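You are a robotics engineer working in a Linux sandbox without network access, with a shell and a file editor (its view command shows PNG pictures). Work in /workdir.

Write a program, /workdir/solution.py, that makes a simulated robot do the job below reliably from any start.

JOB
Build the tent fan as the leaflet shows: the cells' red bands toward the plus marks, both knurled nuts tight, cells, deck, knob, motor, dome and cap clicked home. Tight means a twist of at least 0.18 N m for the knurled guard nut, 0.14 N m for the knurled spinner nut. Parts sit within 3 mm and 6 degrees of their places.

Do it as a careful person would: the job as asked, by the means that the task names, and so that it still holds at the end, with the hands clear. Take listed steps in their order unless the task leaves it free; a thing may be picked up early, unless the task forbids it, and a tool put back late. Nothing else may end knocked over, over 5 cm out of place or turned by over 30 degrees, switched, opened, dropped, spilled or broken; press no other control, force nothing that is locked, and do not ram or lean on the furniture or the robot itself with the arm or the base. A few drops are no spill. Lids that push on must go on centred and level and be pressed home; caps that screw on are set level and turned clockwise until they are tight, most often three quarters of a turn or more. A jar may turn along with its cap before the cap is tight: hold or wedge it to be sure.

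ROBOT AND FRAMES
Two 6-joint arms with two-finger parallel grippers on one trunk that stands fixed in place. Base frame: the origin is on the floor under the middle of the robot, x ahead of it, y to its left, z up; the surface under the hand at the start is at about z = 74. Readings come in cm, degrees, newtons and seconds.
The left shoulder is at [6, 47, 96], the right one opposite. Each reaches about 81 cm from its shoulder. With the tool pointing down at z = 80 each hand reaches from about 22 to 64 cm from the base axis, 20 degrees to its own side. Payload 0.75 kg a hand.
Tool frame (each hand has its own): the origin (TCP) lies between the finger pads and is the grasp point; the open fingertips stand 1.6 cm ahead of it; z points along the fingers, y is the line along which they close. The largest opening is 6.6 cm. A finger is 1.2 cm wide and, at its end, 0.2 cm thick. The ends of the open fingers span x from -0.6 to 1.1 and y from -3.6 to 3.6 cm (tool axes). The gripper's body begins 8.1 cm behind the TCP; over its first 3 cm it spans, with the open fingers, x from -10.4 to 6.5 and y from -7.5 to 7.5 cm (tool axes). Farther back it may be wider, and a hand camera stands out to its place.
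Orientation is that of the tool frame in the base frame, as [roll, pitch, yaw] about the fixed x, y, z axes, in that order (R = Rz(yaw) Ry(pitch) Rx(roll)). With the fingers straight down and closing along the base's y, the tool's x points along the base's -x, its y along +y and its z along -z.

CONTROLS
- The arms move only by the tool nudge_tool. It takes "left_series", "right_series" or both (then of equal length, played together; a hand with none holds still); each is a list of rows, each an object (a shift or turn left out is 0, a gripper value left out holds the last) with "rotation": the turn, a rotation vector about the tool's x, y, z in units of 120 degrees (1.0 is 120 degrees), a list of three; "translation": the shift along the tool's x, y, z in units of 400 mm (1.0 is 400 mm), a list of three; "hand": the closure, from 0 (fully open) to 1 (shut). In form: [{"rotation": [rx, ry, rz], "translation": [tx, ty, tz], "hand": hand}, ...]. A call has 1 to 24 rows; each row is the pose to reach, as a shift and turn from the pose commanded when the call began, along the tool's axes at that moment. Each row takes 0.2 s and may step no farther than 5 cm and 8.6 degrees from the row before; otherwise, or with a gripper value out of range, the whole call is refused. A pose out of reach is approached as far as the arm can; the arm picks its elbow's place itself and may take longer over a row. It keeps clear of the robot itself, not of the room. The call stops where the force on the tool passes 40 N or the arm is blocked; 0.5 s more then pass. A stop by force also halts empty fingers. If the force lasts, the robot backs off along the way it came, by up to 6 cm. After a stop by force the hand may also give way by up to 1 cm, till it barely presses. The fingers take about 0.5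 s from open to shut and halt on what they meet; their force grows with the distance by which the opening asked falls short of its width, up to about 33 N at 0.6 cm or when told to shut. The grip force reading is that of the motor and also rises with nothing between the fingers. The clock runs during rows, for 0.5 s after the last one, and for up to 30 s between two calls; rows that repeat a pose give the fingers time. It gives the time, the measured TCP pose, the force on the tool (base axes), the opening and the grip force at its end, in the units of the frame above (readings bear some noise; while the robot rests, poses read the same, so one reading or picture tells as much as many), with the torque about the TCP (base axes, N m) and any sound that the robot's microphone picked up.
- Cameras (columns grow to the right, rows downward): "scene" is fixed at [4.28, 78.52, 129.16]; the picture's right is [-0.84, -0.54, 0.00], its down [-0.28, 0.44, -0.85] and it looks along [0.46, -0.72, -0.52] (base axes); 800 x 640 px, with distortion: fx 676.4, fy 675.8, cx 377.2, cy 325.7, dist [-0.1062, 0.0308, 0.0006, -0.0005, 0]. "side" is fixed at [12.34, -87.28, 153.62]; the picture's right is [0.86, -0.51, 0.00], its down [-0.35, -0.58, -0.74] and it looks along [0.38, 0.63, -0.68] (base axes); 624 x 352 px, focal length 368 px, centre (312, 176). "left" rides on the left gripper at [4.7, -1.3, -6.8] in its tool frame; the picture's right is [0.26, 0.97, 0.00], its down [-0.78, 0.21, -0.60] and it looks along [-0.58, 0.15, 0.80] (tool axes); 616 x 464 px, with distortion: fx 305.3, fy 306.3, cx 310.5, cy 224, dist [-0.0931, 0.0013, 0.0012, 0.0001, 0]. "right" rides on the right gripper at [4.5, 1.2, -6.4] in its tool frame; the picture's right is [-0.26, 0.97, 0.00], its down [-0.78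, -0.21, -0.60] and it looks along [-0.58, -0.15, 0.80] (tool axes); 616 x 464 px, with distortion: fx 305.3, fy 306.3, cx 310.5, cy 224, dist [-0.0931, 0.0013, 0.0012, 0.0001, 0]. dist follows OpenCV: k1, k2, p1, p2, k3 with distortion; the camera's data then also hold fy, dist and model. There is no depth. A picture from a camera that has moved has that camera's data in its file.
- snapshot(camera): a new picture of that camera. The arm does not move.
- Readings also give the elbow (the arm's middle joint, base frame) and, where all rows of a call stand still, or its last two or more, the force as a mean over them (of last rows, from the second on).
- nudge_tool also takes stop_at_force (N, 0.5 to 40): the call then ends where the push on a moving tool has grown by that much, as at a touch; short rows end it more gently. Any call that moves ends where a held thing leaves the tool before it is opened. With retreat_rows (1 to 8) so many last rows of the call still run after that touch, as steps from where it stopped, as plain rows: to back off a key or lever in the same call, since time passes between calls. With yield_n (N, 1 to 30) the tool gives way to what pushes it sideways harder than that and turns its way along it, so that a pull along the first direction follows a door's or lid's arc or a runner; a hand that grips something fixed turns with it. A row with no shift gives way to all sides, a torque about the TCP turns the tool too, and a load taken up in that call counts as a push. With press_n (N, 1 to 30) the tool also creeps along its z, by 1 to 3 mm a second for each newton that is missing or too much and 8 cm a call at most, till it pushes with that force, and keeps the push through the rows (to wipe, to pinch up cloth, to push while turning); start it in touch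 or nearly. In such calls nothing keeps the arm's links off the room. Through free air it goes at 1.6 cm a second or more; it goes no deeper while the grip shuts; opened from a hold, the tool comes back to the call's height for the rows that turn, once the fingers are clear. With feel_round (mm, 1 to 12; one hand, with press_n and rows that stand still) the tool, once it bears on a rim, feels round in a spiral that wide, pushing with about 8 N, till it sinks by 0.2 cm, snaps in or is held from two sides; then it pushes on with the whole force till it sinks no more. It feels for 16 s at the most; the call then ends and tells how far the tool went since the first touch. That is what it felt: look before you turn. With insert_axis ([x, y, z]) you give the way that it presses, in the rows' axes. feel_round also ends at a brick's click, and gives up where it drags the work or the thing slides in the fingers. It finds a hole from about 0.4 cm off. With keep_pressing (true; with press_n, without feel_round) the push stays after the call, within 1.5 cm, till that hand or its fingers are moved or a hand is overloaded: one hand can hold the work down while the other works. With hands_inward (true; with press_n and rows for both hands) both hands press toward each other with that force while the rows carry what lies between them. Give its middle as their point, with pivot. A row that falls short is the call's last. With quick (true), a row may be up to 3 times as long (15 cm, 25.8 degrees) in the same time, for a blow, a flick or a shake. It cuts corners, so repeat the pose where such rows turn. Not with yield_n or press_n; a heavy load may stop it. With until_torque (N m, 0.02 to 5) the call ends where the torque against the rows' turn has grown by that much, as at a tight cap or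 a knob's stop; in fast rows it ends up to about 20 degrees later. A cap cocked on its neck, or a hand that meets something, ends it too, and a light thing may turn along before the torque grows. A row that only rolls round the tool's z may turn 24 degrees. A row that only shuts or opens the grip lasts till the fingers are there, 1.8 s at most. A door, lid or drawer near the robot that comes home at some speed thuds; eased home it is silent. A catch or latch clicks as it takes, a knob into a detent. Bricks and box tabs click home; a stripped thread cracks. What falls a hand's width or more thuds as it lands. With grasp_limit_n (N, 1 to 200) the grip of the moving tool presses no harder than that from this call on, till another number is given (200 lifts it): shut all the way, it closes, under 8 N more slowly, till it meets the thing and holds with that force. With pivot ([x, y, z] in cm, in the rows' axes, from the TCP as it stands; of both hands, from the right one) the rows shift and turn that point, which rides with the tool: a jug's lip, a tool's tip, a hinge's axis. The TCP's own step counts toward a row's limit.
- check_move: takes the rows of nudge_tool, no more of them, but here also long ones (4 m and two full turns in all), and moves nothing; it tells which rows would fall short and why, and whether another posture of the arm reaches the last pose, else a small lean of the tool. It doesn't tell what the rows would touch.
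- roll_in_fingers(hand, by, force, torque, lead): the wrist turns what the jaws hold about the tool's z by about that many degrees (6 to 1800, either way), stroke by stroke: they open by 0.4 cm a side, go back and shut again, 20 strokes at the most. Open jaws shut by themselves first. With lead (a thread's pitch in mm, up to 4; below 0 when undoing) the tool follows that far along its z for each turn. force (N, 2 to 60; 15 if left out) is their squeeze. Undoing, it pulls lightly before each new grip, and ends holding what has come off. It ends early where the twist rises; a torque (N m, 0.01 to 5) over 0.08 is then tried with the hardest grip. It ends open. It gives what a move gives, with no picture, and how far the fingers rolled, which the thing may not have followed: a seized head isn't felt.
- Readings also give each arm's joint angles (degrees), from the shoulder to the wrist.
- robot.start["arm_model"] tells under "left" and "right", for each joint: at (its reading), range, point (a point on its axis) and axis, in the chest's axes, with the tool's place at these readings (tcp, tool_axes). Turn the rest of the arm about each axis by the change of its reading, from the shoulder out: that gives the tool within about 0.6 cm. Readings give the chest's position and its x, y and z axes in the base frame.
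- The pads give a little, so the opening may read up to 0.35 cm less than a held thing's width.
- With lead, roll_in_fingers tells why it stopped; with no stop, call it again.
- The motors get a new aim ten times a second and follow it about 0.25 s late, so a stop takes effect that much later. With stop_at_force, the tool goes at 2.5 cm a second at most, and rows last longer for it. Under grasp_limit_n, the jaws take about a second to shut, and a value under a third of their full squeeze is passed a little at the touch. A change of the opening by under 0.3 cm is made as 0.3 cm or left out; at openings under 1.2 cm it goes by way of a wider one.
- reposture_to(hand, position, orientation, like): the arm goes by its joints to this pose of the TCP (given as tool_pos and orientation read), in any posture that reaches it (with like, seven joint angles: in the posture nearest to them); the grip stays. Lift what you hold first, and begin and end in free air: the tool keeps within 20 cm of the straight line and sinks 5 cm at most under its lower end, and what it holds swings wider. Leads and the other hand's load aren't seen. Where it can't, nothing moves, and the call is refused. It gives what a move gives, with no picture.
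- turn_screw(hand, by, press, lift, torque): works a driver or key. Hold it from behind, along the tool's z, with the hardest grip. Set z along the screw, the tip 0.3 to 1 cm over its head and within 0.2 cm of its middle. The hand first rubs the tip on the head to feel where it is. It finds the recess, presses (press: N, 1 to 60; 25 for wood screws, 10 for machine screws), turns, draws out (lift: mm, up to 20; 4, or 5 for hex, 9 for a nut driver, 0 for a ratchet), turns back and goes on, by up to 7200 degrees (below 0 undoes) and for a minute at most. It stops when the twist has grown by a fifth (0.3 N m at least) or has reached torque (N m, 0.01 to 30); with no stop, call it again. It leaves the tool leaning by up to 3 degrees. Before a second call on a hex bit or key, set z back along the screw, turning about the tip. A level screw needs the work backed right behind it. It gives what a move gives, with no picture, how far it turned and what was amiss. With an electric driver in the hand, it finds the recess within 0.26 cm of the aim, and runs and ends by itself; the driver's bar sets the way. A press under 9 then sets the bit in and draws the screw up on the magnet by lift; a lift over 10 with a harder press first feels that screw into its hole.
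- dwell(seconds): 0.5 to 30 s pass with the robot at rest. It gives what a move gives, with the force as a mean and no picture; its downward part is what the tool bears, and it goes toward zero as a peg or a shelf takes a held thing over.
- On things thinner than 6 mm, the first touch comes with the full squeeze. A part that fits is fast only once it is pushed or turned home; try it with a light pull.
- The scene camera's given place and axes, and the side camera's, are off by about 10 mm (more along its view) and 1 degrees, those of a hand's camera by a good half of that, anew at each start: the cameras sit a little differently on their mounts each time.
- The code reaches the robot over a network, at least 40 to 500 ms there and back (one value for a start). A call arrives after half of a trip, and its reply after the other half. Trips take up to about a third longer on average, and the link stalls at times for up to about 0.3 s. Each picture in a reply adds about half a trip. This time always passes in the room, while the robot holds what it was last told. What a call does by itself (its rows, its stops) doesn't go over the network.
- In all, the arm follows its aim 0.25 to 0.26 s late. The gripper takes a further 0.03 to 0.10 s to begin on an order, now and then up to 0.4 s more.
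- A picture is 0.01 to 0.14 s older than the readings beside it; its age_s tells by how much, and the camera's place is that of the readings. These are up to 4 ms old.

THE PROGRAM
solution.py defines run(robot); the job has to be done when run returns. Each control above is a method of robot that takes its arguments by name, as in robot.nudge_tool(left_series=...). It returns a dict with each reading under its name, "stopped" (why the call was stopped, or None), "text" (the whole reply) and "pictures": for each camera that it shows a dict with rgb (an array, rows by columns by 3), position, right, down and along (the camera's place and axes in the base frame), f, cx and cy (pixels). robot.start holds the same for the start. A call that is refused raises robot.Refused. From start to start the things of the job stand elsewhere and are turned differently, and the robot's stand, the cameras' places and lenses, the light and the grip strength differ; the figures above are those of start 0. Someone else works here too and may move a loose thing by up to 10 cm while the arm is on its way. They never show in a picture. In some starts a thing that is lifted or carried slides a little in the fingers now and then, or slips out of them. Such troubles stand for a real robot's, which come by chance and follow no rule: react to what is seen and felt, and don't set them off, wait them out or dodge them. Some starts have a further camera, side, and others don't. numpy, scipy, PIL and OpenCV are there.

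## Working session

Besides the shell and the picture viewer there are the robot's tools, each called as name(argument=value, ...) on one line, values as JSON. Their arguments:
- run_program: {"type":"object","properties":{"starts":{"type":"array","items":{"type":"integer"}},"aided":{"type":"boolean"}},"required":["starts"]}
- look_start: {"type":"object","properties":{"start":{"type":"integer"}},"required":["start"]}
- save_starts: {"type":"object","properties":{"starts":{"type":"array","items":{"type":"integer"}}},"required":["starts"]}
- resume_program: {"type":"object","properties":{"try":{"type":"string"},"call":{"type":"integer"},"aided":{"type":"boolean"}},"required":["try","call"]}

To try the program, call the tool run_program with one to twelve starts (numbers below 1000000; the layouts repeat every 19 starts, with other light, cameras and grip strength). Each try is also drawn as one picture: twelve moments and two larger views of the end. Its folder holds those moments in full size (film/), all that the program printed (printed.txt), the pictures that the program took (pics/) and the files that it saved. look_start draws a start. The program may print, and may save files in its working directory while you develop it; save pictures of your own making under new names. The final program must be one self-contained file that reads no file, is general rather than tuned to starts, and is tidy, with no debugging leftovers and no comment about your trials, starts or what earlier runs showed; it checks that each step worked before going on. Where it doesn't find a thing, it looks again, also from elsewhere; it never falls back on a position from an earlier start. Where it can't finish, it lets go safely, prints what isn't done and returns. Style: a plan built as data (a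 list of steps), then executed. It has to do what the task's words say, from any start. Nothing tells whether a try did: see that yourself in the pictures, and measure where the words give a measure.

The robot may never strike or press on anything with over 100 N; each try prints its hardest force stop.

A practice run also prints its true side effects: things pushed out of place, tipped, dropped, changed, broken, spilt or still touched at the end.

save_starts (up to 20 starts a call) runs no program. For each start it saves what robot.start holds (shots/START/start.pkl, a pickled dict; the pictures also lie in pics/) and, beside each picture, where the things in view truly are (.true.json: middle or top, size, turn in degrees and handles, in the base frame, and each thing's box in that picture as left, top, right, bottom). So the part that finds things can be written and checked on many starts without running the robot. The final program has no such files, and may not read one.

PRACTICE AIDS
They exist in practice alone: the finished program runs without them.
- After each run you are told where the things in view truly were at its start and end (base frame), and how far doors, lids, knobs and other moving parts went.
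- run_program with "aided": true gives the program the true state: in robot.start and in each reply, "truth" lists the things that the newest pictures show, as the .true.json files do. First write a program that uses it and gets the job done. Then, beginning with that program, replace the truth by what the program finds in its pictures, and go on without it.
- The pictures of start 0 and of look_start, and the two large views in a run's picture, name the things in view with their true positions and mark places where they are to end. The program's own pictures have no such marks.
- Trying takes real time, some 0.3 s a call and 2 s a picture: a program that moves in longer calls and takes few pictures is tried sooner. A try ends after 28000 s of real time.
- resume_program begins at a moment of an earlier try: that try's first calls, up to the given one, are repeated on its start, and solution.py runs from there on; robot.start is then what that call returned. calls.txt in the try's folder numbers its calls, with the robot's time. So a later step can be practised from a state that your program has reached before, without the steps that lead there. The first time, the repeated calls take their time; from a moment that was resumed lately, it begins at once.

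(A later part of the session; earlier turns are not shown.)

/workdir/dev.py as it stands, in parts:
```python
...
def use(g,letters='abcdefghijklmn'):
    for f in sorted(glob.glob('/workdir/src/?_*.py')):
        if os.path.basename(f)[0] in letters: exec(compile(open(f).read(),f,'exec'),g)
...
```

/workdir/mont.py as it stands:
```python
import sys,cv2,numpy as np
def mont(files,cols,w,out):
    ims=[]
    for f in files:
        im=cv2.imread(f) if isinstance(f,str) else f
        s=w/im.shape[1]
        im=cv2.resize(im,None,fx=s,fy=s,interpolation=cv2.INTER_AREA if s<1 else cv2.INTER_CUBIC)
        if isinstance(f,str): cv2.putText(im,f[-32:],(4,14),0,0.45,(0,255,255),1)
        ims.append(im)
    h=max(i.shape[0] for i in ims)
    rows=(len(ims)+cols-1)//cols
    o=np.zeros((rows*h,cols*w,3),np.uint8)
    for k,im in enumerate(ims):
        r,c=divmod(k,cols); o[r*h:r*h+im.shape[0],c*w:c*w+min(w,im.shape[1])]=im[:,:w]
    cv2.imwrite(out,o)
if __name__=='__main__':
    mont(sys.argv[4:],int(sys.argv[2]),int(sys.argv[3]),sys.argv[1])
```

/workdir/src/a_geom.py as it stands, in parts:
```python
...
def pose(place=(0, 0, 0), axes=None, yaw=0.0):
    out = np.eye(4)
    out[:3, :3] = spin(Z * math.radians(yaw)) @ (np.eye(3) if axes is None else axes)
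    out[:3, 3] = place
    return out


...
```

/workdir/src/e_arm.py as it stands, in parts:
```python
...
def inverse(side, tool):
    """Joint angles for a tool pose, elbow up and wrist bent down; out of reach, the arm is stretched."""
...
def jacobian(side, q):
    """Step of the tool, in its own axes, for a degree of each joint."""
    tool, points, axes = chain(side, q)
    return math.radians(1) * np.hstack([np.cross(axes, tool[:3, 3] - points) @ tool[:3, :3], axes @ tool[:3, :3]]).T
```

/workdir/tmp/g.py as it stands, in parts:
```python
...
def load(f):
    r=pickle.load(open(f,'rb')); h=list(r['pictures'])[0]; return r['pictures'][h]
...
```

run_program(starts=[0,1,2,3,4,5,6,7,8,9], aided=true)

```text
start 0: the program ran to its end; ended at 66 s after 49 calls; force stops 0; side effects: none; picture: runs/007_start0/film.png
truly, at the start (base frame, cm): tent fan base middle [48.9, -5.3, 75.5], turned 173.0 degrees; speed board middle [31.8, -26.1, 75.6], turned 35.0 degrees; lamp sleeve middle [32.1, 27.3, 75.4], turned -17.0 degrees; rear guard bowl middle [67.5, 27.8, 75.9], turned -94.0 degrees; propeller middle [58.6, -38.3, 75.2], turned 93.0 degrees; red-banded cell middle [40.0, 46.0, 74.9], turned -164.0 degrees; red-banded cell middle [33.2, 14.8, 74.9], turned 26.0 degrees; red-banded cell middle [40.2, 8.1, 74.9], turned -46.0 degrees; red-banded cell middle [31.8, 4.8, 74.9], turned -137.0 degrees; motor deck middle [51.5, 10.5, 74.9], turned -90.0 degrees; speed knob middle [59.9, -15.3, 74.7], turned -37.0 degrees; fan motor middle [44.1, 29.3, 75.6], turned 135.0 degrees; knurled guard nut middle [51.1, -23.2, 74.6], turned 59.0 degrees; knurled spinner nut middle [45.9, -35.5, 74.8], turned 30.0 degrees; domed guard middle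 [48.1, -58.6, 76.1], turned 72.0 degrees; hub cap middle [42.9, -27.6, 74.7], turned 50.0 degrees
truly, at the end (base frame, cm): tent fan base middle [48.9, -5.3, 75.5], turned 173.0 degrees; speed board middle [31.8, -26.1, 75.6], turned 35.0 degrees; lamp sleeve middle [32.1, 27.3, 75.4], turned -17.0 degrees; rear guard bowl middle [67.5, 27.8, 75.9], turned -94.0 degrees; propeller middle [58.6, -38.3, 75.2], turned 93.0 degrees; red-banded cell middle [40.0, 46.0, 74.9], turned -164.0 degrees; red-banded cell middle [33.2, 14.8, 74.9], turned 26.0 degrees; red-banded cell middle [40.2, 8.1, 74.9], turned -46.0 degrees; red-banded cell middle [31.8, 4.8, 74.9], turned -137.0 degrees; motor deck middle [51.5, 10.5, 74.9], turned -90.0 degrees; speed knob middle [59.9, -15.3, 74.7], turned -37.0 degrees; fan motor middle [44.1, 29.3, 75.6], turned 135.0 degrees; knurled guard nut middle [51.1, -23.2, 74.6], turned 59.0 degrees; knurled spinner nut middle [45.9, -35.5, 74.8], turned 30.0 degrees; domed guard middle [48.1, -58.6, 76.1], turned 72.0 degrees; hub cap middle [42.9, -27.6, 74.7], turned 50.0 degrees

start 1: the program ran to its end; ended at 71 s after 49 calls; force stops 0; side effects: none; picture: runs/007_start1/film.png
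truly, at the start (base frame, cm): tent fan base middle [53.0, -16.1, 75.5], turned 84.0 degrees; speed board middle [40.2, -9.1, 75.6], turned 90.0 degrees; lamp sleeve middle [41.5, 15.6, 75.4], turned 112.0 degrees; rear guard bowl middle [63.9, 32.6, 75.9], turned 29.0 degrees; propeller middle [55.1, -32.8, 75.2], turned -173.0 degrees; red-banded cell middle [33.6, 19.9, 74.9], turned -21.0 degrees; red-banded cell middle [37.9, -23.0, 74.9], turned 139.0 degrees; red-banded cell middle [63.6, -3.9, 74.9], turned 26.0 degrees; red-banded cell middle [54.8, 15.1, 74.9], turned 175.0 degrees; motor deck middle [50.8, 0.3, 74.9], turned -177.0 degrees; speed knob middle [42.2, -42.1, 74.7], turned 145.0 degrees; fan motor middle [36.4, 6.8, 75.6], turned 6.0 degrees; knurled guard nut middle [31.0, -39.2, 74.6], turned -141.0 degrees; knurled spinner nut middle [36.3, -56.5, 74.8], turned -81.0 degrees; domed guard middle [60.4, -57.2, 76.1], turned -56.0 degrees; hub cap middle [32.5, -49.1, 74.7], turned 170.0 degrees
truly, at the end (base frame, cm): tent fan base middle [53.0, -16.1, 75.5], turned 84.0 degrees; speed board middle [40.2, -9.1, 75.6], turned 90.0 degrees; lamp sleeve middle [41.5, 15.6, 75.4], turned 112.0 degrees; rear guard bowl middle [63.9, 32.6, 75.9], turned 29.0 degrees; propeller middle [55.1, -32.8, 75.2], turned -173.0 degrees; red-banded cell middle [33.6, 19.9, 74.9], turned -21.0 degrees; red-banded cell middle [37.9, -23.0, 74.9], turned 139.0 degrees; red-banded cell middle [63.6, -3.9, 74.9], turned 26.0 degrees; red-banded cell middle [54.8, 15.1, 74.9], turned 175.0 degrees; motor deck middle [50.8, 0.3, 74.9], turned -177.0 degrees; speed knob middle [42.2, -42.1, 74.7], turned 145.0 degrees; fan motor middle [36.4, 6.8, 75.6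], turned 6.0 degrees; knurled guard nut middle [31.0, -39.2, 74.6], turned -141.0 degrees; knurled spinner nut middle [36.3, -56.5, 74.8], turned -81.0 degrees; domed guard middle [60.4, -57.2, 76.1], turned -56.0 degrees; hub cap middle [32.5, -49.1, 74.7], turned 170.0 degrees

start 2: the program ran to its end; ended at 67 s after 49 calls; force stops 0; side effects: none; picture: runs/007_start2/film.png
truly, at the start (base frame, cm): tent fan base middle [59.5, -8.6, 75.5], turned 153.0 degrees; speed board middle [42.4, -42.2, 75.6], turned -38.0 degrees; lamp sleeve middle [42.9, -9.4, 75.4], turned -3.0 degrees; rear guard bowl middle [51.4, 32.0, 75.9], turned -175.0 degrees; propeller middle [56.0, -26.8, 75.2], turned 175.0 degrees; red-banded cell middle [66.4, 13.7, 74.9], turned -125.0 degrees; red-banded cell middle [33.0, 31.8, 74.9], turned 80.0 degrees; red-banded cell middle [40.4, 11.3, 74.9], turned -168.0 degrees; red-banded cell middle [43.5, -17.0, 74.9], turned -91.0 degrees; motor deck middle [51.5, 10.5, 74.9], turned -90.0 degrees; speed knob middle [31.9, 14.3, 74.7], turned -84.0 degrees; fan motor middle [33.8, 1.5, 75.6], turned -82.0 degrees; knurled guard nut middle [33.7, -7.1, 74.6], turned 171.0 degrees; knurled spinner nut middle [46.0, -25.3, 74.8], turned 89.0 degrees; domed guard middle [61.2, -50.6, 76.1], turned -10.0 degrees; hub cap middle [38.7, -54.3, 74.7], turned 31.0 degrees
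truly, at the end (base frame, cm): tent fan base middle [59.5, -8.6, 75.5], turned 153.0 degrees; speed board middle [42.4, -42.2, 75.6], turned -38.0 degrees; lamp sleeve middle [42.9, -9.4, 75.4], turned -3.0 degrees; rear guard bowl middle [51.4, 32.0, 75.9], turned -175.0 degrees; propeller middle [56.0, -26.8, 75.2], turned 175.0 degrees; red-banded cell middle [66.4, 13.7, 74.9], turned -125.0 degrees; red-banded cell middle [33.0, 31.8, 74.9], turned 80.0 degrees; red-banded cell middle [40.4, 11.3, 74.9], turned -168.0 degrees; red-banded cell middle [43.5, -17.0, 74.9], turned -91.0 degrees; motor deck middle [51.5, 10.5, 74.9], turned -90.0 degrees; speed knob middle [31.9, 14.3, 74.7], turned -84.0 degrees; fan motor middle [33.8, 1.5, 75.6], turned -82.0 degrees; knurled guard nut middle [33.7, -7.1, 74.6], turned 171.0 degrees; knurled spinner nut middle [46.0, -25.3, 74.8], turned 89.0 degrees; domed guard middle [61.2, -50.6, 76.1], turned -10.0 degrees; hub cap middle [38.7, -54.3, 74.7], turned 31.0 degrees

start 3: the program ran to its end; ended at 70 s after 49 calls; force stops 0; side effects: none; picture: runs/007_start3/film.png
truly, at the start (base frame, cm): tent fan base middle [53.6, 2.8, 75.5], turned 50.0 degrees; speed board middle [37.1, 15.2, 75.6], turned 115.0 degrees; lamp sleeve middle [42.9, 40.5, 75.4], turned -114.0 degrees; rear guard bowl middle [57.1, 44.2, 75.9], turned 93.0 degrees; propeller middle [52.3, -16.3, 75.2], turned -1.0 degrees; red-banded cell middle [37.4, 25.0, 74.9], turned 36.0 degrees; red-banded cell middle [32.2, 45.4, 74.9], turned -30.0 degrees; red-banded cell middle [38.9, 0.0, 74.9], turned -92.0 degrees; red-banded cell middle [30.9, 33.6, 74.9], turned 163.0 degrees; motor deck middle [52.1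, 22.0, 74.9], turned -107.0 degrees; speed knob middle [29.1, -23.3, 74.7], turned 96.0 degrees; fan motor middle [38.6, 56.5, 75.6], turned -135.0 degrees; knurled guard nut middle [37.1, -10.4, 74.6], turned 103.0 degrees; knurled spinner nut middle [38.7, -42.6, 74.8], turned 155.0 degrees; domed guard middle [53.4, -41.5, 76.1], turned -127.0 degrees; hub cap middle [35.9, -34.0, 74.7], turned -9.0 degrees
truly, at the end (base frame, cm): tent fan base middle [53.6, 2.8, 75.5], turned 50.0 degrees; speed board middle [37.1, 15.2, 75.6], turned 115.0 degrees; lamp sleeve middle [42.9, 40.5, 75.4], turned -114.0 degrees; rear guard bowl middle [57.1, 44.2, 75.9], turned 93.0 degrees; propeller middle [52.3, -16.3, 75.2], turned -1.0 degrees; red-banded cell middle [37.4, 25.0, 74.9], turned 36.0 degrees; red-banded cell middle [32.2, 45.4, 74.9], turned -30.0 degrees; red-banded cell middle [38.9, 0.0, 74.9], turned -92.0 degrees; red-banded cell middle [30.9, 33.6, 74.9], turned 163.0 degrees; motor deck middle [52.1, 22.0, 74.9], turned -107.0 degrees; speed knob middle [29.1, -23.3, 74.7], turned 96.0 degrees; fan motor middle [38.6, 56.5, 75.6], turned -135.0 degrees; knurled guard nut middle [37.1, -10.4, 74.6], turned 103.0 degrees; knurled spinner nut middle [38.7, -42.6, 74.8], turned 155.0 degrees; domed guard middle [53.4, -41.5, 76.1], turned -127.0 degrees; hub cap middle [35.9, -34.0, 74.7], turned -9.0 degrees

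start 4: the program ran to its end; ended at 66 s after 49 calls; force stops 0; side effects: none; picture: runs/007_start4/film.png
truly, at the start (base frame, cm): tent fan base middle [58.3, 0.7, 75.5], turned 111.0 degrees; speed board middle [37.7, 7.9, 75.6], turned 111.0 degrees; lamp sleeve middle [38.3, 34.5, 75.4], turned -104.0 degrees; rear guard bowl middle [59.4, 41.9, 75.9], turned -15.0 degrees; propeller middle [60.8, -18.0, 75.2], turned 178.0 degrees; red-banded cell middle [41.5, 50.3, 74.9], turned 64.0 degrees; red-banded cell middle [42.2, 24.7, 74.9], turned 161.0 degrees; red-banded cell middle [35.6, 17.5, 74.9], turned 166.0 degrees; red-banded cell middle [45.4, 13.5, 74.9], turned 59.0 degrees; motor deck middle [62.4, 20.8, 74.9], turned -102.0 degrees; speed knob middle [42.4, -29.3, 74.7], turned 48.0 degrees; fan motor middle [38.9, 43.7, 75.6], turned -11.0 degrees; knurled guard nut middle [37.6, -17.3, 74.6], turned -50.0 degrees; knurled spinner nut middle [46.3, -43.5, 74.8], turned 120.0 degrees; domed guard middle [71.0, -35.5, 76.1], turned -90.0 degrees; hub cap middle [47.1, -13.8, 74.7], turned 18.0 degrees
truly, at the end (base frame, cm): tent fan base middle [58.3, 0.7, 75.5], turned 111.0 degrees; speed board middle [37.7, 7.9, 75.6], turned 111.0 degrees; lamp sleeve middle [38.3, 34.5, 75.4], turned -104.0 degrees; rear guard bowl middle [59.4, 41.9, 75.9], turned -15.0 degrees; propeller middle [60.8, -18.0, 75.2], turned 178.0 degrees; red-banded cell middle [41.5, 50.3, 74.9], turned 64.0 degrees; red-banded cell middle [42.2, 24.7, 74.9], turned 161.0 degrees; red-banded cell middle [35.6, 17.5, 74.9], turned 166.0 degrees; red-banded cell middle [45.4, 13.5, 74.9], turned 59.0 degrees; motor deck middle [62.4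, 20.8, 74.9], turned -102.0 degrees; speed knob middle [42.4, -29.3, 74.7], turned 48.0 degrees; fan motor middle [38.9, 43.7, 75.6], turned -11.0 degrees; knurled guard nut middle [37.6, -17.3, 74.6], turned -50.0 degrees; knurled spinner nut middle [46.3, -43.5, 74.8], turned 120.0 degrees; domed guard middle [71.0, -35.5, 76.1], turned -90.0 degrees; hub cap middle [47.1, -13.8, 74.7], turned 18.0 degrees

start 5: the program ran to its end; ended at 91 s after 49 calls; force stops 0; side effects: none; picture: runs/007_start5/film.png
truly, at the start (base frame, cm): tent fan base middle [56.2, -10.9, 75.5], turned -120.0 degrees; speed board middle [39.5, -10.9, 75.6], turned -84.0 degrees; lamp sleeve middle [33.0, 38.0, 75.4], turned 33.0 degrees; rear guard bowl middle [59.6, 35.2, 75.9], turned 168.0 degrees; propeller middle [55.2, -29.1, 75.2], turned -83.0 degrees; red-banded cell middle [59.9, 10.4, 74.9], turned 158.0 degrees; red-banded cell middle [34.9, 5.5, 74.9], turned -87.0 degrees; red-banded cell middle [42.1, 28.6, 74.9], turned 56.0 degrees; red-banded cell middle [39.0, -23.3, 74.9], turned -12.0 degrees; motor deck middle [47.6, 11.4, 74.9], turned -100.0 degrees; speed knob middle [34.4, -24.4, 74.7], turned -172.0 degrees; fan motor middle [33.8, 26.1, 75.6], turned -97.0 degrees; knurled guard nut middle [41.8, -49.1, 74.6], turned -55.0 degrees; knurled spinner nut middle [45.1, -25.9, 74.8], turned 4.0 degrees; domed guard middle [59.3, -53.8, 76.1], turned -138.0 degrees; hub cap middle [33.1, -33.1, 74.7], turned 27.0 degrees
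truly, at the end (base frame, cm): tent fan base middle [56.2, -10.9, 75.5], turned -120.0 degrees; speed board middle [39.5, -10.9, 75.6], turned -84.0 degrees; lamp sleeve middle [33.0, 38.0, 75.4], turned 33.0 degrees; rear guard bowl middle [59.6, 35.2, 75.9], turned 168.0 degrees; propeller middle [55.2, -29.1, 75.2], turned -83.0 degrees; red-banded cell middle [59.9, 10.4, 74.9], turned 158.0 degrees; red-banded cell middle [34.9, 5.5, 74.9], turned -87.0 degrees; red-banded cell middle [42.1, 28.6, 74.9], turned 56.0 degrees; red-banded cell middle [39.0, -23.3, 74.9], turned -12.0 degrees; motor deck middle [47.6, 11.4, 74.9], turned -100.0 degrees; speed knob middle [34.4, -24.4, 74.7], turned -172.0 degrees; fan motor middle [33.8, 26.1, 75.6], turned -97.0 degrees; knurled guard nut middle [41.8, -49.1, 74.6], turned -55.0 degrees; knurled spinner nut middle [45.1, -25.9, 74.8], turned 4.0 degrees; domed guard middle [59.3, -53.8, 76.1], turned -138.0 degrees; hub cap middle [33.1, -33.1, 74.7], turned 27.0 degrees

start 6: the program ran to its end; ended at 77 s after 49 calls; force stops 0; side effects: none; picture: runs/007_start6/film.png
truly, at the start (base frame, cm): tent fan base middle [50.8, -4.3, 75.5], turned -176.0 degrees; speed board middle [35.4, -20.1, 75.6], turned -80.0 degrees; lamp sleeve middle [35.4, 47.8, 75.4], turned 108.0 degrees; rear guard bowl middle [55.7, 40.3, 75.9], turned -147.0 degrees; propeller middle [50.4, -19.5, 75.2], turned 179.0 degrees; red-banded cell middle [40.4, 5.4, 74.9], turned 176.0 degrees; red-banded cell middle [36.8, 35.3, 74.9], turned -18.0 degrees; red-banded cell middle [39.1, -3.7, 74.9], turned -30.0 degrees; red-banded cell middle [35.0, 11.5, 74.9], turned -153.0 degrees; motor deck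 middle [52.1, 16.7, 74.9], turned 150.0 degrees; speed knob middle [37.0, -36.5, 74.7], turned -23.0 degrees; fan motor middle [36.6, 24.7, 75.6], turned 142.0 degrees; knurled guard nut middle [26.6, -45.4, 74.6], turned -90.0 degrees; knurled spinner nut middle [48.9, -29.8, 74.8], turned -158.0 degrees; domed guard middle [60.8, -48.9, 76.1], turned 50.0 degrees; hub cap middle [36.7, -45.2, 74.7], turned 107.0 degrees
truly, at the end (base frame, cm): tent fan base middle [50.8, -4.3, 75.5], turned -176.0 degrees; speed board middle [35.4, -20.1, 75.6], turned -80.0 degrees; lamp sleeve middle [35.4, 47.8, 75.4], turned 108.0 degrees; rear guard bowl middle [55.7, 40.3, 75.9], turned -147.0 degrees; propeller middle [50.4, -19.5, 75.2], turned 179.0 degrees; red-banded cell middle [40.4, 5.4, 74.9], turned 176.0 degrees; red-banded cell middle [36.8, 35.3, 74.9], turned -18.0 degrees; red-banded cell middle [39.1, -3.7, 74.9], turned -30.0 degrees; red-banded cell middle [35.0, 11.5, 74.9], turned -153.0 degrees; motor deck middle [52.1, 16.7, 74.9], turned 150.0 degrees; speed knob middle [37.0, -36.5, 74.7], turned -23.0 degrees; fan motor middle [36.6, 24.7, 75.6], turned 142.0 degrees; knurled guard nut middle [26.6, -45.4, 74.6], turned -90.0 degrees; knurled spinner nut middle [48.9, -29.8, 74.8], turned -158.0 degrees; domed guard middle [60.8, -48.9, 76.1], turned 50.0 degrees; hub cap middle [36.7, -45.2, 74.7], turned 107.0 degrees

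start 7: the program ran to its end; ended at 78 s after 49 calls; force stops 0; side effects: none; picture: runs/007_start7/film.png
truly, at the start (base frame, cm): tent fan base middle [48.2, -15.1, 75.5], turned 165.0 degrees; speed board middle [33.3, -21.2, 75.6], turned 151.0 degrees; lamp sleeve middle [43.6, 20.5, 75.4], turned 103.0 degrees; rear guard bowl middle [59.6, 38.3, 75.9], turned 154.0 degrees; propeller middle [57.0, -34.7, 75.2], turned 67.0 degrees; red-banded cell middle [35.5, 12.0, 74.9], turned -87.0 degrees; red-banded cell middle [33.9, 33.5, 74.9], turned 44.0 degrees; red-banded cell middle [34.2, 24.3, 74.9], turned 34.0 degrees; red-banded cell middle [34.8, 3.9, 74.9], turned -59.0 degrees; motor deck middle [50.9, 3.6, 74.9], turned -88.0 degrees; speed knob middle [63.5, -10.3, 74.7], turned -47.0 degrees; fan motor middle [43.0, 35.5, 75.6], turned 157.0 degrees; knurled guard nut middle [62.5, -16.0, 74.6], turned 178.0 degrees; knurled spinner nut middle [43.3, -28.3, 74.8], turned -28.0 degrees; domed guard middle [62.9, -57.6, 76.1], turned -118.0 degrees; hub cap middle [33.7, -51.5, 74.7], turned -35.0 degrees
truly, at the end (base frame, cm): tent fan base middle [48.2, -15.1, 75.5], turned 165.0 degrees; speed board middle [33.3, -21.2, 75.6], turned 151.0 degrees; lamp sleeve middle [43.6, 20.5, 75.4], turned 103.0 degrees; rear guard bowl middle [59.6, 38.3, 75.9], turned 154.0 degrees; propeller middle [57.0, -34.7, 75.2], turned 67.0 degrees; red-banded cell middle [35.5, 12.0, 74.9], turned -87.0 degrees; red-banded cell middle [33.9, 33.5, 74.9], turned 44.0 degrees; red-banded cell middle [34.2, 24.3, 74.9], turned 34.0 degrees; red-banded cell middle [34.8, 3.9, 74.9], turned -59.0 degrees; motor deck middle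 [50.9, 3.6, 74.9], turned -88.0 degrees; speed knob middle [63.5, -10.3, 74.7], turned -47.0 degrees; fan motor middle [43.0, 35.5, 75.6], turned 157.0 degrees; knurled guard nut middle [62.5, -16.0, 74.6], turned 178.0 degrees; knurled spinner nut middle [43.3, -28.3, 74.8], turned -28.0 degrees; domed guard middle [62.9, -57.6, 76.1], turned -118.0 degrees; hub cap middle [33.7, -51.5, 74.7], turned -35.0 degrees

start 8: the program ran to its end; ended at 70 s after 49 calls; force stops 0; side effects: none; picture: runs/007_start8/film.png
truly, at the start (base frame, cm): tent fan base middle [48.5, 0.5, 75.5], turned -174.0 degrees; speed board middle [31.5, 2.6, 75.6], turned 114.0 degrees; lamp sleeve middle [34.2, 35.2, 75.4], turned 64.0 degrees; rear guard bowl middle [53.3, 44.7, 75.9], turned -96.0 degrees; propeller middle [47.9, -16.6, 75.2], turned -177.0 degrees; red-banded cell middle [46.9, 27.3, 74.9], turned 11.0 degrees; red-banded cell middle [40.8, 13.4, 74.9], turned 43.0 degrees; red-banded cell middle [35.3, -7.3, 74.9], turned -31.0 degrees; red-banded cell middle [29.1, 24.8, 74.9], turned -3.0 degrees; motor deck middle [60.5, 19.9, 74.9], turned 157.0 degrees; speed knob middle [30.7, 12.4, 74.7], turned 41.0 degrees; fan motor middle [36.3, 20.8, 75.6], turned -1.0 degrees; knurled guard nut middle [35.1, -17.8, 74.6], turned -50.0 degrees; knurled spinner nut middle [61.4, -11.8, 74.8], turned 124.0 degrees; domed guard middle [61.2, -38.3, 76.1], turned 156.0 degrees; hub cap middle [46.1, -29.4, 74.7], turned 127.0 degrees
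truly, at the end (base frame, cm): tent fan base middle [48.5, 0.5, 75.5], turned -174.0 degrees; speed board middle [31.5, 2.6, 75.6], turned 114.0 degrees; lamp sleeve middle [34.2, 35.2, 75.4], turned 64.0 degrees; rear guard bowl middle [53.3, 44.7, 75.9], turned -96.0 degrees; propeller middle [47.9, -16.6, 75.2], turned -177.0 degrees; red-banded cell middle [46.9, 27.3, 74.9], turned 11.0 degrees; red-banded cell middle [40.8, 13.4, 74.9], turned 43.0 degrees; red-banded cell middle [35.3, -7.3, 74.9], turned -31.0 degrees; red-banded cell middle [29.1, 24.8, 74.9], turned -3.0 degrees; motor deck middle [60.5, 19.9, 74.9], turned 157.0 degrees; speed knob middle [30.7, 12.4, 74.7], turned 41.0 degrees; fan motor middle [36.3, 20.8, 75.6], turned -1.0 degrees; knurled guard nut middle [35.1, -17.8, 74.6], turned -50.0 degrees; knurled spinner nut middle [61.4, -11.8, 74.8], turned 124.0 degrees; domed guard middle [61.2, -38.3, 76.1], turned 156.0 degrees; hub cap middle [46.1, -29.4, 74.7], turned 127.0 degrees

start 9: the program ran to its end; ended at 69 s after 49 calls; force stops 0; side effects: none; picture: runs/007_start9/film.png
truly, at the start (base frame, cm): tent fan base middle [53.9, -0.3, 75.5], turned -167.0 degrees; speed board middle [37.0, 30.9, 75.6], turned 124.0 degrees; lamp sleeve middle [32.5, 40.8, 75.4], turned -96.0 degrees; rear guard bowl middle [52.5, 40.1, 75.9], turned -162.0 degrees; propeller middle [55.0, -17.5, 75.2], turned 97.0 degrees; red-banded cell middle [31.6, -4.9, 74.9], turned 159.0 degrees; red-banded cell middle [38.2, 13.8, 74.9], turned -87.0 degrees; red-banded cell middle [36.1, 5.8, 74.9], turned 78.0 degrees; red-banded cell middle [39.9, -14.6, 74.9], turned 6.0 degrees; motor deck middle [53.2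, 16.9, 74.9], turned -93.0 degrees; speed knob middle [31.8, -31.0, 74.7], turned -155.0 degrees; fan motor middle [67.9, 13.5, 75.6], turned 28.0 degrees; knurled guard nut middle [39.4, -26.2, 74.6], turned 50.0 degrees; knurled spinner nut middle [52.8, -31.5, 74.8], turned -74.0 degrees; domed guard middle [59.3, -49.3, 76.1], turned 122.0 degrees; hub cap middle [43.2, -48.9, 74.7], turned -4.0 degrees
truly, at the end (base frame, cm): tent fan base middle [53.9, -0.3, 75.5], turned -167.0 degrees; speed board middle [37.0, 30.9, 75.6], turned 124.0 degrees; lamp sleeve middle [32.5, 40.8, 75.4], turned -96.0 degrees; rear guard bowl middle [52.5, 40.1, 75.9], turned -162.0 degrees; propeller middle [55.0, -17.5, 75.2], turned 97.0 degrees; red-banded cell middle [31.6, -4.9, 74.9], turned 159.0 degrees; red-banded cell middle [38.2, 13.8, 74.9], turned -87.0 degrees; red-banded cell middle [36.1, 5.8, 74.9], turned 78.0 degrees; red-banded cell middle [39.9, -14.6, 74.9], turned 6.0 degrees; motor deck middle [53.2, 16.9, 74.9], turned -93.0 degrees; speed knob middle [31.8, -31.0, 74.7], turned -155.0 degrees; fan motor middle [67.9, 13.5, 75.6], turned 28.0 degrees; knurled guard nut middle [39.4, -26.2, 74.6], turned 50.0 degrees; knurled spinner nut middle [52.8, -31.5, 74.8], turned -74.0 degrees; domed guard middle [59.3, -49.3, 76.1], turned 122.0 degrees; hub cap middle [43.2, -48.9, 74.7], turned -4.0 degrees
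```

```bash
cd /workdir && cat > tmp/stiff.py <<'E'
from dev import *
use(globals(),'abe')
def told(r,h): return pose(r[h+'_tool_pos'],Rotation.from_euler('xyz',r[h+'_orientation'],degrees=True).as_matrix())
A=[];B=[];S=[];Dn=[]
for s in range(10):
    L=pickle.load(open(f'runs/007_start{s}/log.pkl','rb')); prev={}
    for e in L:
        if e[0]!='move': continue
        _,h,cmd,r=e; T=told(r,h); q=inverse(h,T); qc=inverse(h,cmd); J=jacobian(h,q)/math.radians(1)
        w=np.concatenate([T[:3,:3].T@r[h+'_ft_force']*0.01,T[:3,:3].T@r[h+'_ft_torque']])
        A.append(q-qc); B.append(J.T@w); S.append(s); Dn.append(qc-prev.get(h,qc)); prev[h]=qc
        if s==0: print(h,qc,A[-1],B[-1],np.sign(Dn[-1].round(1)))
A,B,S,Dn=map(np.array,(A,B,S,Dn))
for j in range(6):
    p=np.polyfit(A[:,j],B[:,j],1); print(j,'Nm/deg',p,'res',np.std(B[:,j]-np.polyval(p,A[:,j])),'up',A[Dn[:,j]>3,j].mean().round(2),A[Dn[:,j]>3,j].std().round(2),'down',A[Dn[:,j]<-3,j].mean().round(2),A[Dn[:,j]<-3,j].std().round(2))
print(r['text'])
L=pickle.load(open(f'runs/007_start4/log.pkl','rb'))
ims=[cv2.imdecode(e[3]['rgb'],1)[:,:,::-1] for e in L if e[0]=='snap' and e[2]=='survey']
mont(ims,4,480,'tmp/m.png')
E
./py tmp/stiff.py
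```

```text
right [  4.09 -13.49 116.19  -0.    77.3    4.09] [-0.36  0.69 -0.21  0.75 -0.03 -0.42] [-0.14  0.24 -1.44 -0.11 -0.97  0.  ] [0. 0. 0. 0. 0. 0.]
left [36.73 25.76 70.75 23.56 88.42 62.48] [-0.07 -0.45 -0.58 -0.15  0.41 -0.15] [ 0.03 -1.15 -0.93  0.2  -0.05 -0.02] [0. 0. 0. 0. 0. 0.]
left [26.18 43.73 41.5  26.28 84.84 76.92] [-0.07 -0.52  1.02 -0.05 -0.07 -0.05] [ 1.39  1.71  2.92 -0.16  2.35 -0.02] [-1.  1. -1.  1. -1.  1.]
left [ -2.07  44.9   37.46  24.11 100.82  69.46] [-0.67  0.1   0.44  1.14 -0.24  0.  ] [-0.08 -0.19  0.36 -0.01  0.55  0.01] [-1.  1. -1. -1.  1. -1.]
left [-7.55 13.76 91.03 20.18 94.9  48.52] [-0.22  1.18 -0.29  0.79  0.04 -0.3 ] [-0.53  0.38 -1.9   0.24 -1.43 -0.  ] [-1. -1.  1. -1. -1. -1.]
left [-7.55 13.76 91.03 20.18 94.9  48.52] [-0.29  1.05  0.28  0.79 -0.24 -0.6 ] [-0.77  0.14 -2.11  0.08 -1.4   0.02] [0. 0. 0. 0. 0. 0.]
left [-7.55 13.76 91.03 20.18 94.9  48.52] [-0.33  1.04  0.31  0.79  0.02 -0.65] [-0.4   0.6  -0.41 -0.1  -0.79 -0.07] [0. 0. 0. 0. 0. 0.]
left [-7.55 13.76 91.03 20.18 94.9  48.52] [-0.31  0.98  0.36  0.61 -0.06 -0.73] [-0.08  0.37 -0.64  0.14 -0.78 -0.02] [0. 0. 0. 0. 0. 0.]
left [57.26 34.99 76.9   0.   68.11 -0.  ] [ 0.2  -0.31  0.17  0.11  0.34  0.42] [0.15 0.77 2.62 0.18 1.73 0.06] [ 1.  1. -1. -1. -1. -1.]
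left [ 57.26  34.99  76.9   -0.    68.11 100.  ] [ 0.16 -0.12 -0.1  -0.11  0.23 -0.44] [0.32 0.3  1.46 0.13 0.93 0.01] [0. 0. 0. 0. 0. 1.]
left [ 40.91  25.13  94.03   0.    60.83 -73.91] [ 0.19  1.11 -0.67  0.12  0.26  0.35] [-0.    0.24 -2.07 -0.05 -1.44 -0.01] [-1. -1.  1.  0. -1. -1.]
left [  38.45   23.65   96.6     0.     59.74 -100.  ] [ 0.16  0.88 -0.3   0.15 -0.15  0.33] [ 0.21  0.38 -1.65  0.04 -1.27 -0.05] [-1. -1.  1.  0. -1. -1.]
left [26.57 33.6  79.38  0.   67.01 30.  ] [ 0.15 -0.41  0.62  0.54 -0.15 -0.2 ] [-0.02  0.89  2.62 -0.02  1.53 -0.  ] [-1.  1. -1.  0.  1.  1.]
left [  4.09 -13.49 116.19  -0.    77.3    4.09] [-0.62  0.59  0.26  1.03 -0.81 -0.96] [-0.05 -0.1  -1.51 -0.13 -1.04 -0.04] [-1. -1.  1.  0.  1. -1.]
right [35.8  21.07 78.45 23.53 86.03 45.43] [ 0.13 -0.43  0.53 -0.13 -0.23 -0.18] [ 0.3   0.83  2.3  -0.47  1.26  0.  ] [ 1.  1. -1.  1.  1.  1.]
right [26.18 43.73 41.5  26.28 84.84 76.92] [-0.24  0.27 -0.53 -0.05  0.83  0.04] [ 1.36  1.03  2.37 -0.04  2.3  -0.03] [-1.  1. -1.  1. -1.  1.]
right [ -2.07  44.9   37.46  24.11 100.82  69.46] [-0.28  0.4   0.15  0.77 -0.27  0.34] [ 1.84  1.03  2.55  0.2   2.45 -0.08] [-1.  1. -1. -1.  1. -1.]
right [-7.55 13.76 91.03 20.18 94.9  48.52] [-0.12  1.35 -0.28  0.69 -0.02 -0.28] [-0.56  0.05 -1.95  0.21 -1.25  0.02] [-1. -1.  1. -1. -1. -1.]
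right [-7.55 13.76 91.03 20.18 94.9  48.52] [-0.24  1.33 -0.02  0.72  0.01 -0.48] [-0.43  0.07 -1.66  0.14 -1.05  0.02] [0. 0. 0. 0. 0. 0.]
right [-7.55 13.76 91.03 20.18 94.9  48.52] [-0.19  1.27 -0.04  0.63  0.04 -0.5 ] [-0.67  0.1  -2.35  0.17 -1.56  0.01] [0. 0. 0. 0. 0. 0.]
right [-7.55 13.76 91.03 20.18 94.9  48.52] [-0.21  1.24  0.13  0.65 -0.13 -0.65] [-0.6   0.47 -1.88  0.06 -1.43  0.02] [0. 0. 0. 0. 0. 0.]
right [57.26 34.99 76.9   0.   68.11 -0.  ] [ 0.06 -0.3   0.41  0.11  0.29  0.18] [ 0.72  0.27  2.41  0.3   1.87 -0.01] [ 1.  1. -1. -1. -1. -1.]
right [  57.26   34.99   76.9    -0.     68.11 -100.  ] [-0.03 -0.   -0.14 -0.14  0.32  0.39] [0.4  0.13 1.38 0.12 1.   0.01] [ 0.  0.  0.  0.  0. -1.]
right [43.33 26.59 91.5  -0.   61.91 48.15] [-0.01  1.15 -0.28 -0.03 -0.09 -0.11] [ 0.34  0.12 -2.33  0.06 -1.59 -0.06] [-1. -1.  1.  0. -1.  1.]
right [ 38.45  23.65  96.6    0.    59.74 100.  ] [ 0.01  1.27 -0.81  0.27  0.31 -0.47] [-0.06 -0.13 -2.27 -0.01 -1.57 -0.01] [-1. -1.  1.  0. -1.  1.]
right [ 26.57  33.6   79.38   0.    67.01 -30.  ] [ 0.18 -0.36  0.53  0.34 -0.11  0.41] [-0.24  0.96  2.61 -0.01  1.48  0.06] [-1.  1. -1.  0.  1. -1.]
right [  4.09 -13.49 116.19  -0.    77.3    4.09] [ 0.08  0.41 -0.18  0.61 -0.27 -0.26] [-0.22 -0.3  -1.95 -0.09 -1.23 -0.01] [-1. -1.  1.  0.  1.  1.]
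0 Nm/deg [-0.07  0.03] res 0.512506561450554 up 0.07 0.14 down -0.09 0.27
1 Nm/deg [-0.19  0.41] res 0.45383617351940625 up -0.33 0.26 down 1.03 0.4
2 Nm/deg [ 1.63 -0.08] res 1.6341517699536303 up -0.4 0.4 down 0.39 0.62
3 Nm/deg [ 0.15 -0.04] res 0.15487679540072966 up -0.12 0.17 down 0.41 0.39
4 Nm/deg [ 0.62 -0.12] res 1.3881547623079105 up -0.22 0.39 down 0.26 0.24
5 Nm/deg [0.01 0.  ] res 0.026302057919038207 up -0.31 0.3 down 0.06 0.35
t: 68.7
left_tool_pos: [34.01, 44.53, 99.75]
left_orientation: [-179.2, -0.1, -179.9]
left_ft_force: [5.9, -1.6, -0.3]
left_ft_torque: [-0.06, -0.2, 0.04]
left_gripper_width: 6.58
left_grasp_force: 0.1
left_joint angles: [4.4, -13.2, 0.0, 116.4, 0.8, 76.9, 4.3]
left_elbow: [4.89, 47.1, 126.6]
right_tool_pos: [34.21, -44.9, 99.74]
right_orientation: [179.1, 0.0, -179.5]
right_ft_force: [5.2, 1.0, 0.3]
right_ft_torque: [-0.09, -0.18, 0.01]
right_gripper_width: 6.58
right_grasp_force: 0.1
right_joint angles: [3.6, -12.9, 0.0, 116.2, 0.9, 76.8, 2.9]
right_elbow: [5.11, -47.11, 126.6]
right joints allow a turn about the tool's z of: [170.0, -170.0]
chest position: [0.0, 0.01, 95.99]
chest axes: [[1.0, 0.0, 0.0], [0.0, 1.0, 0.0], [0.0, 0.0, 1.0]]
```

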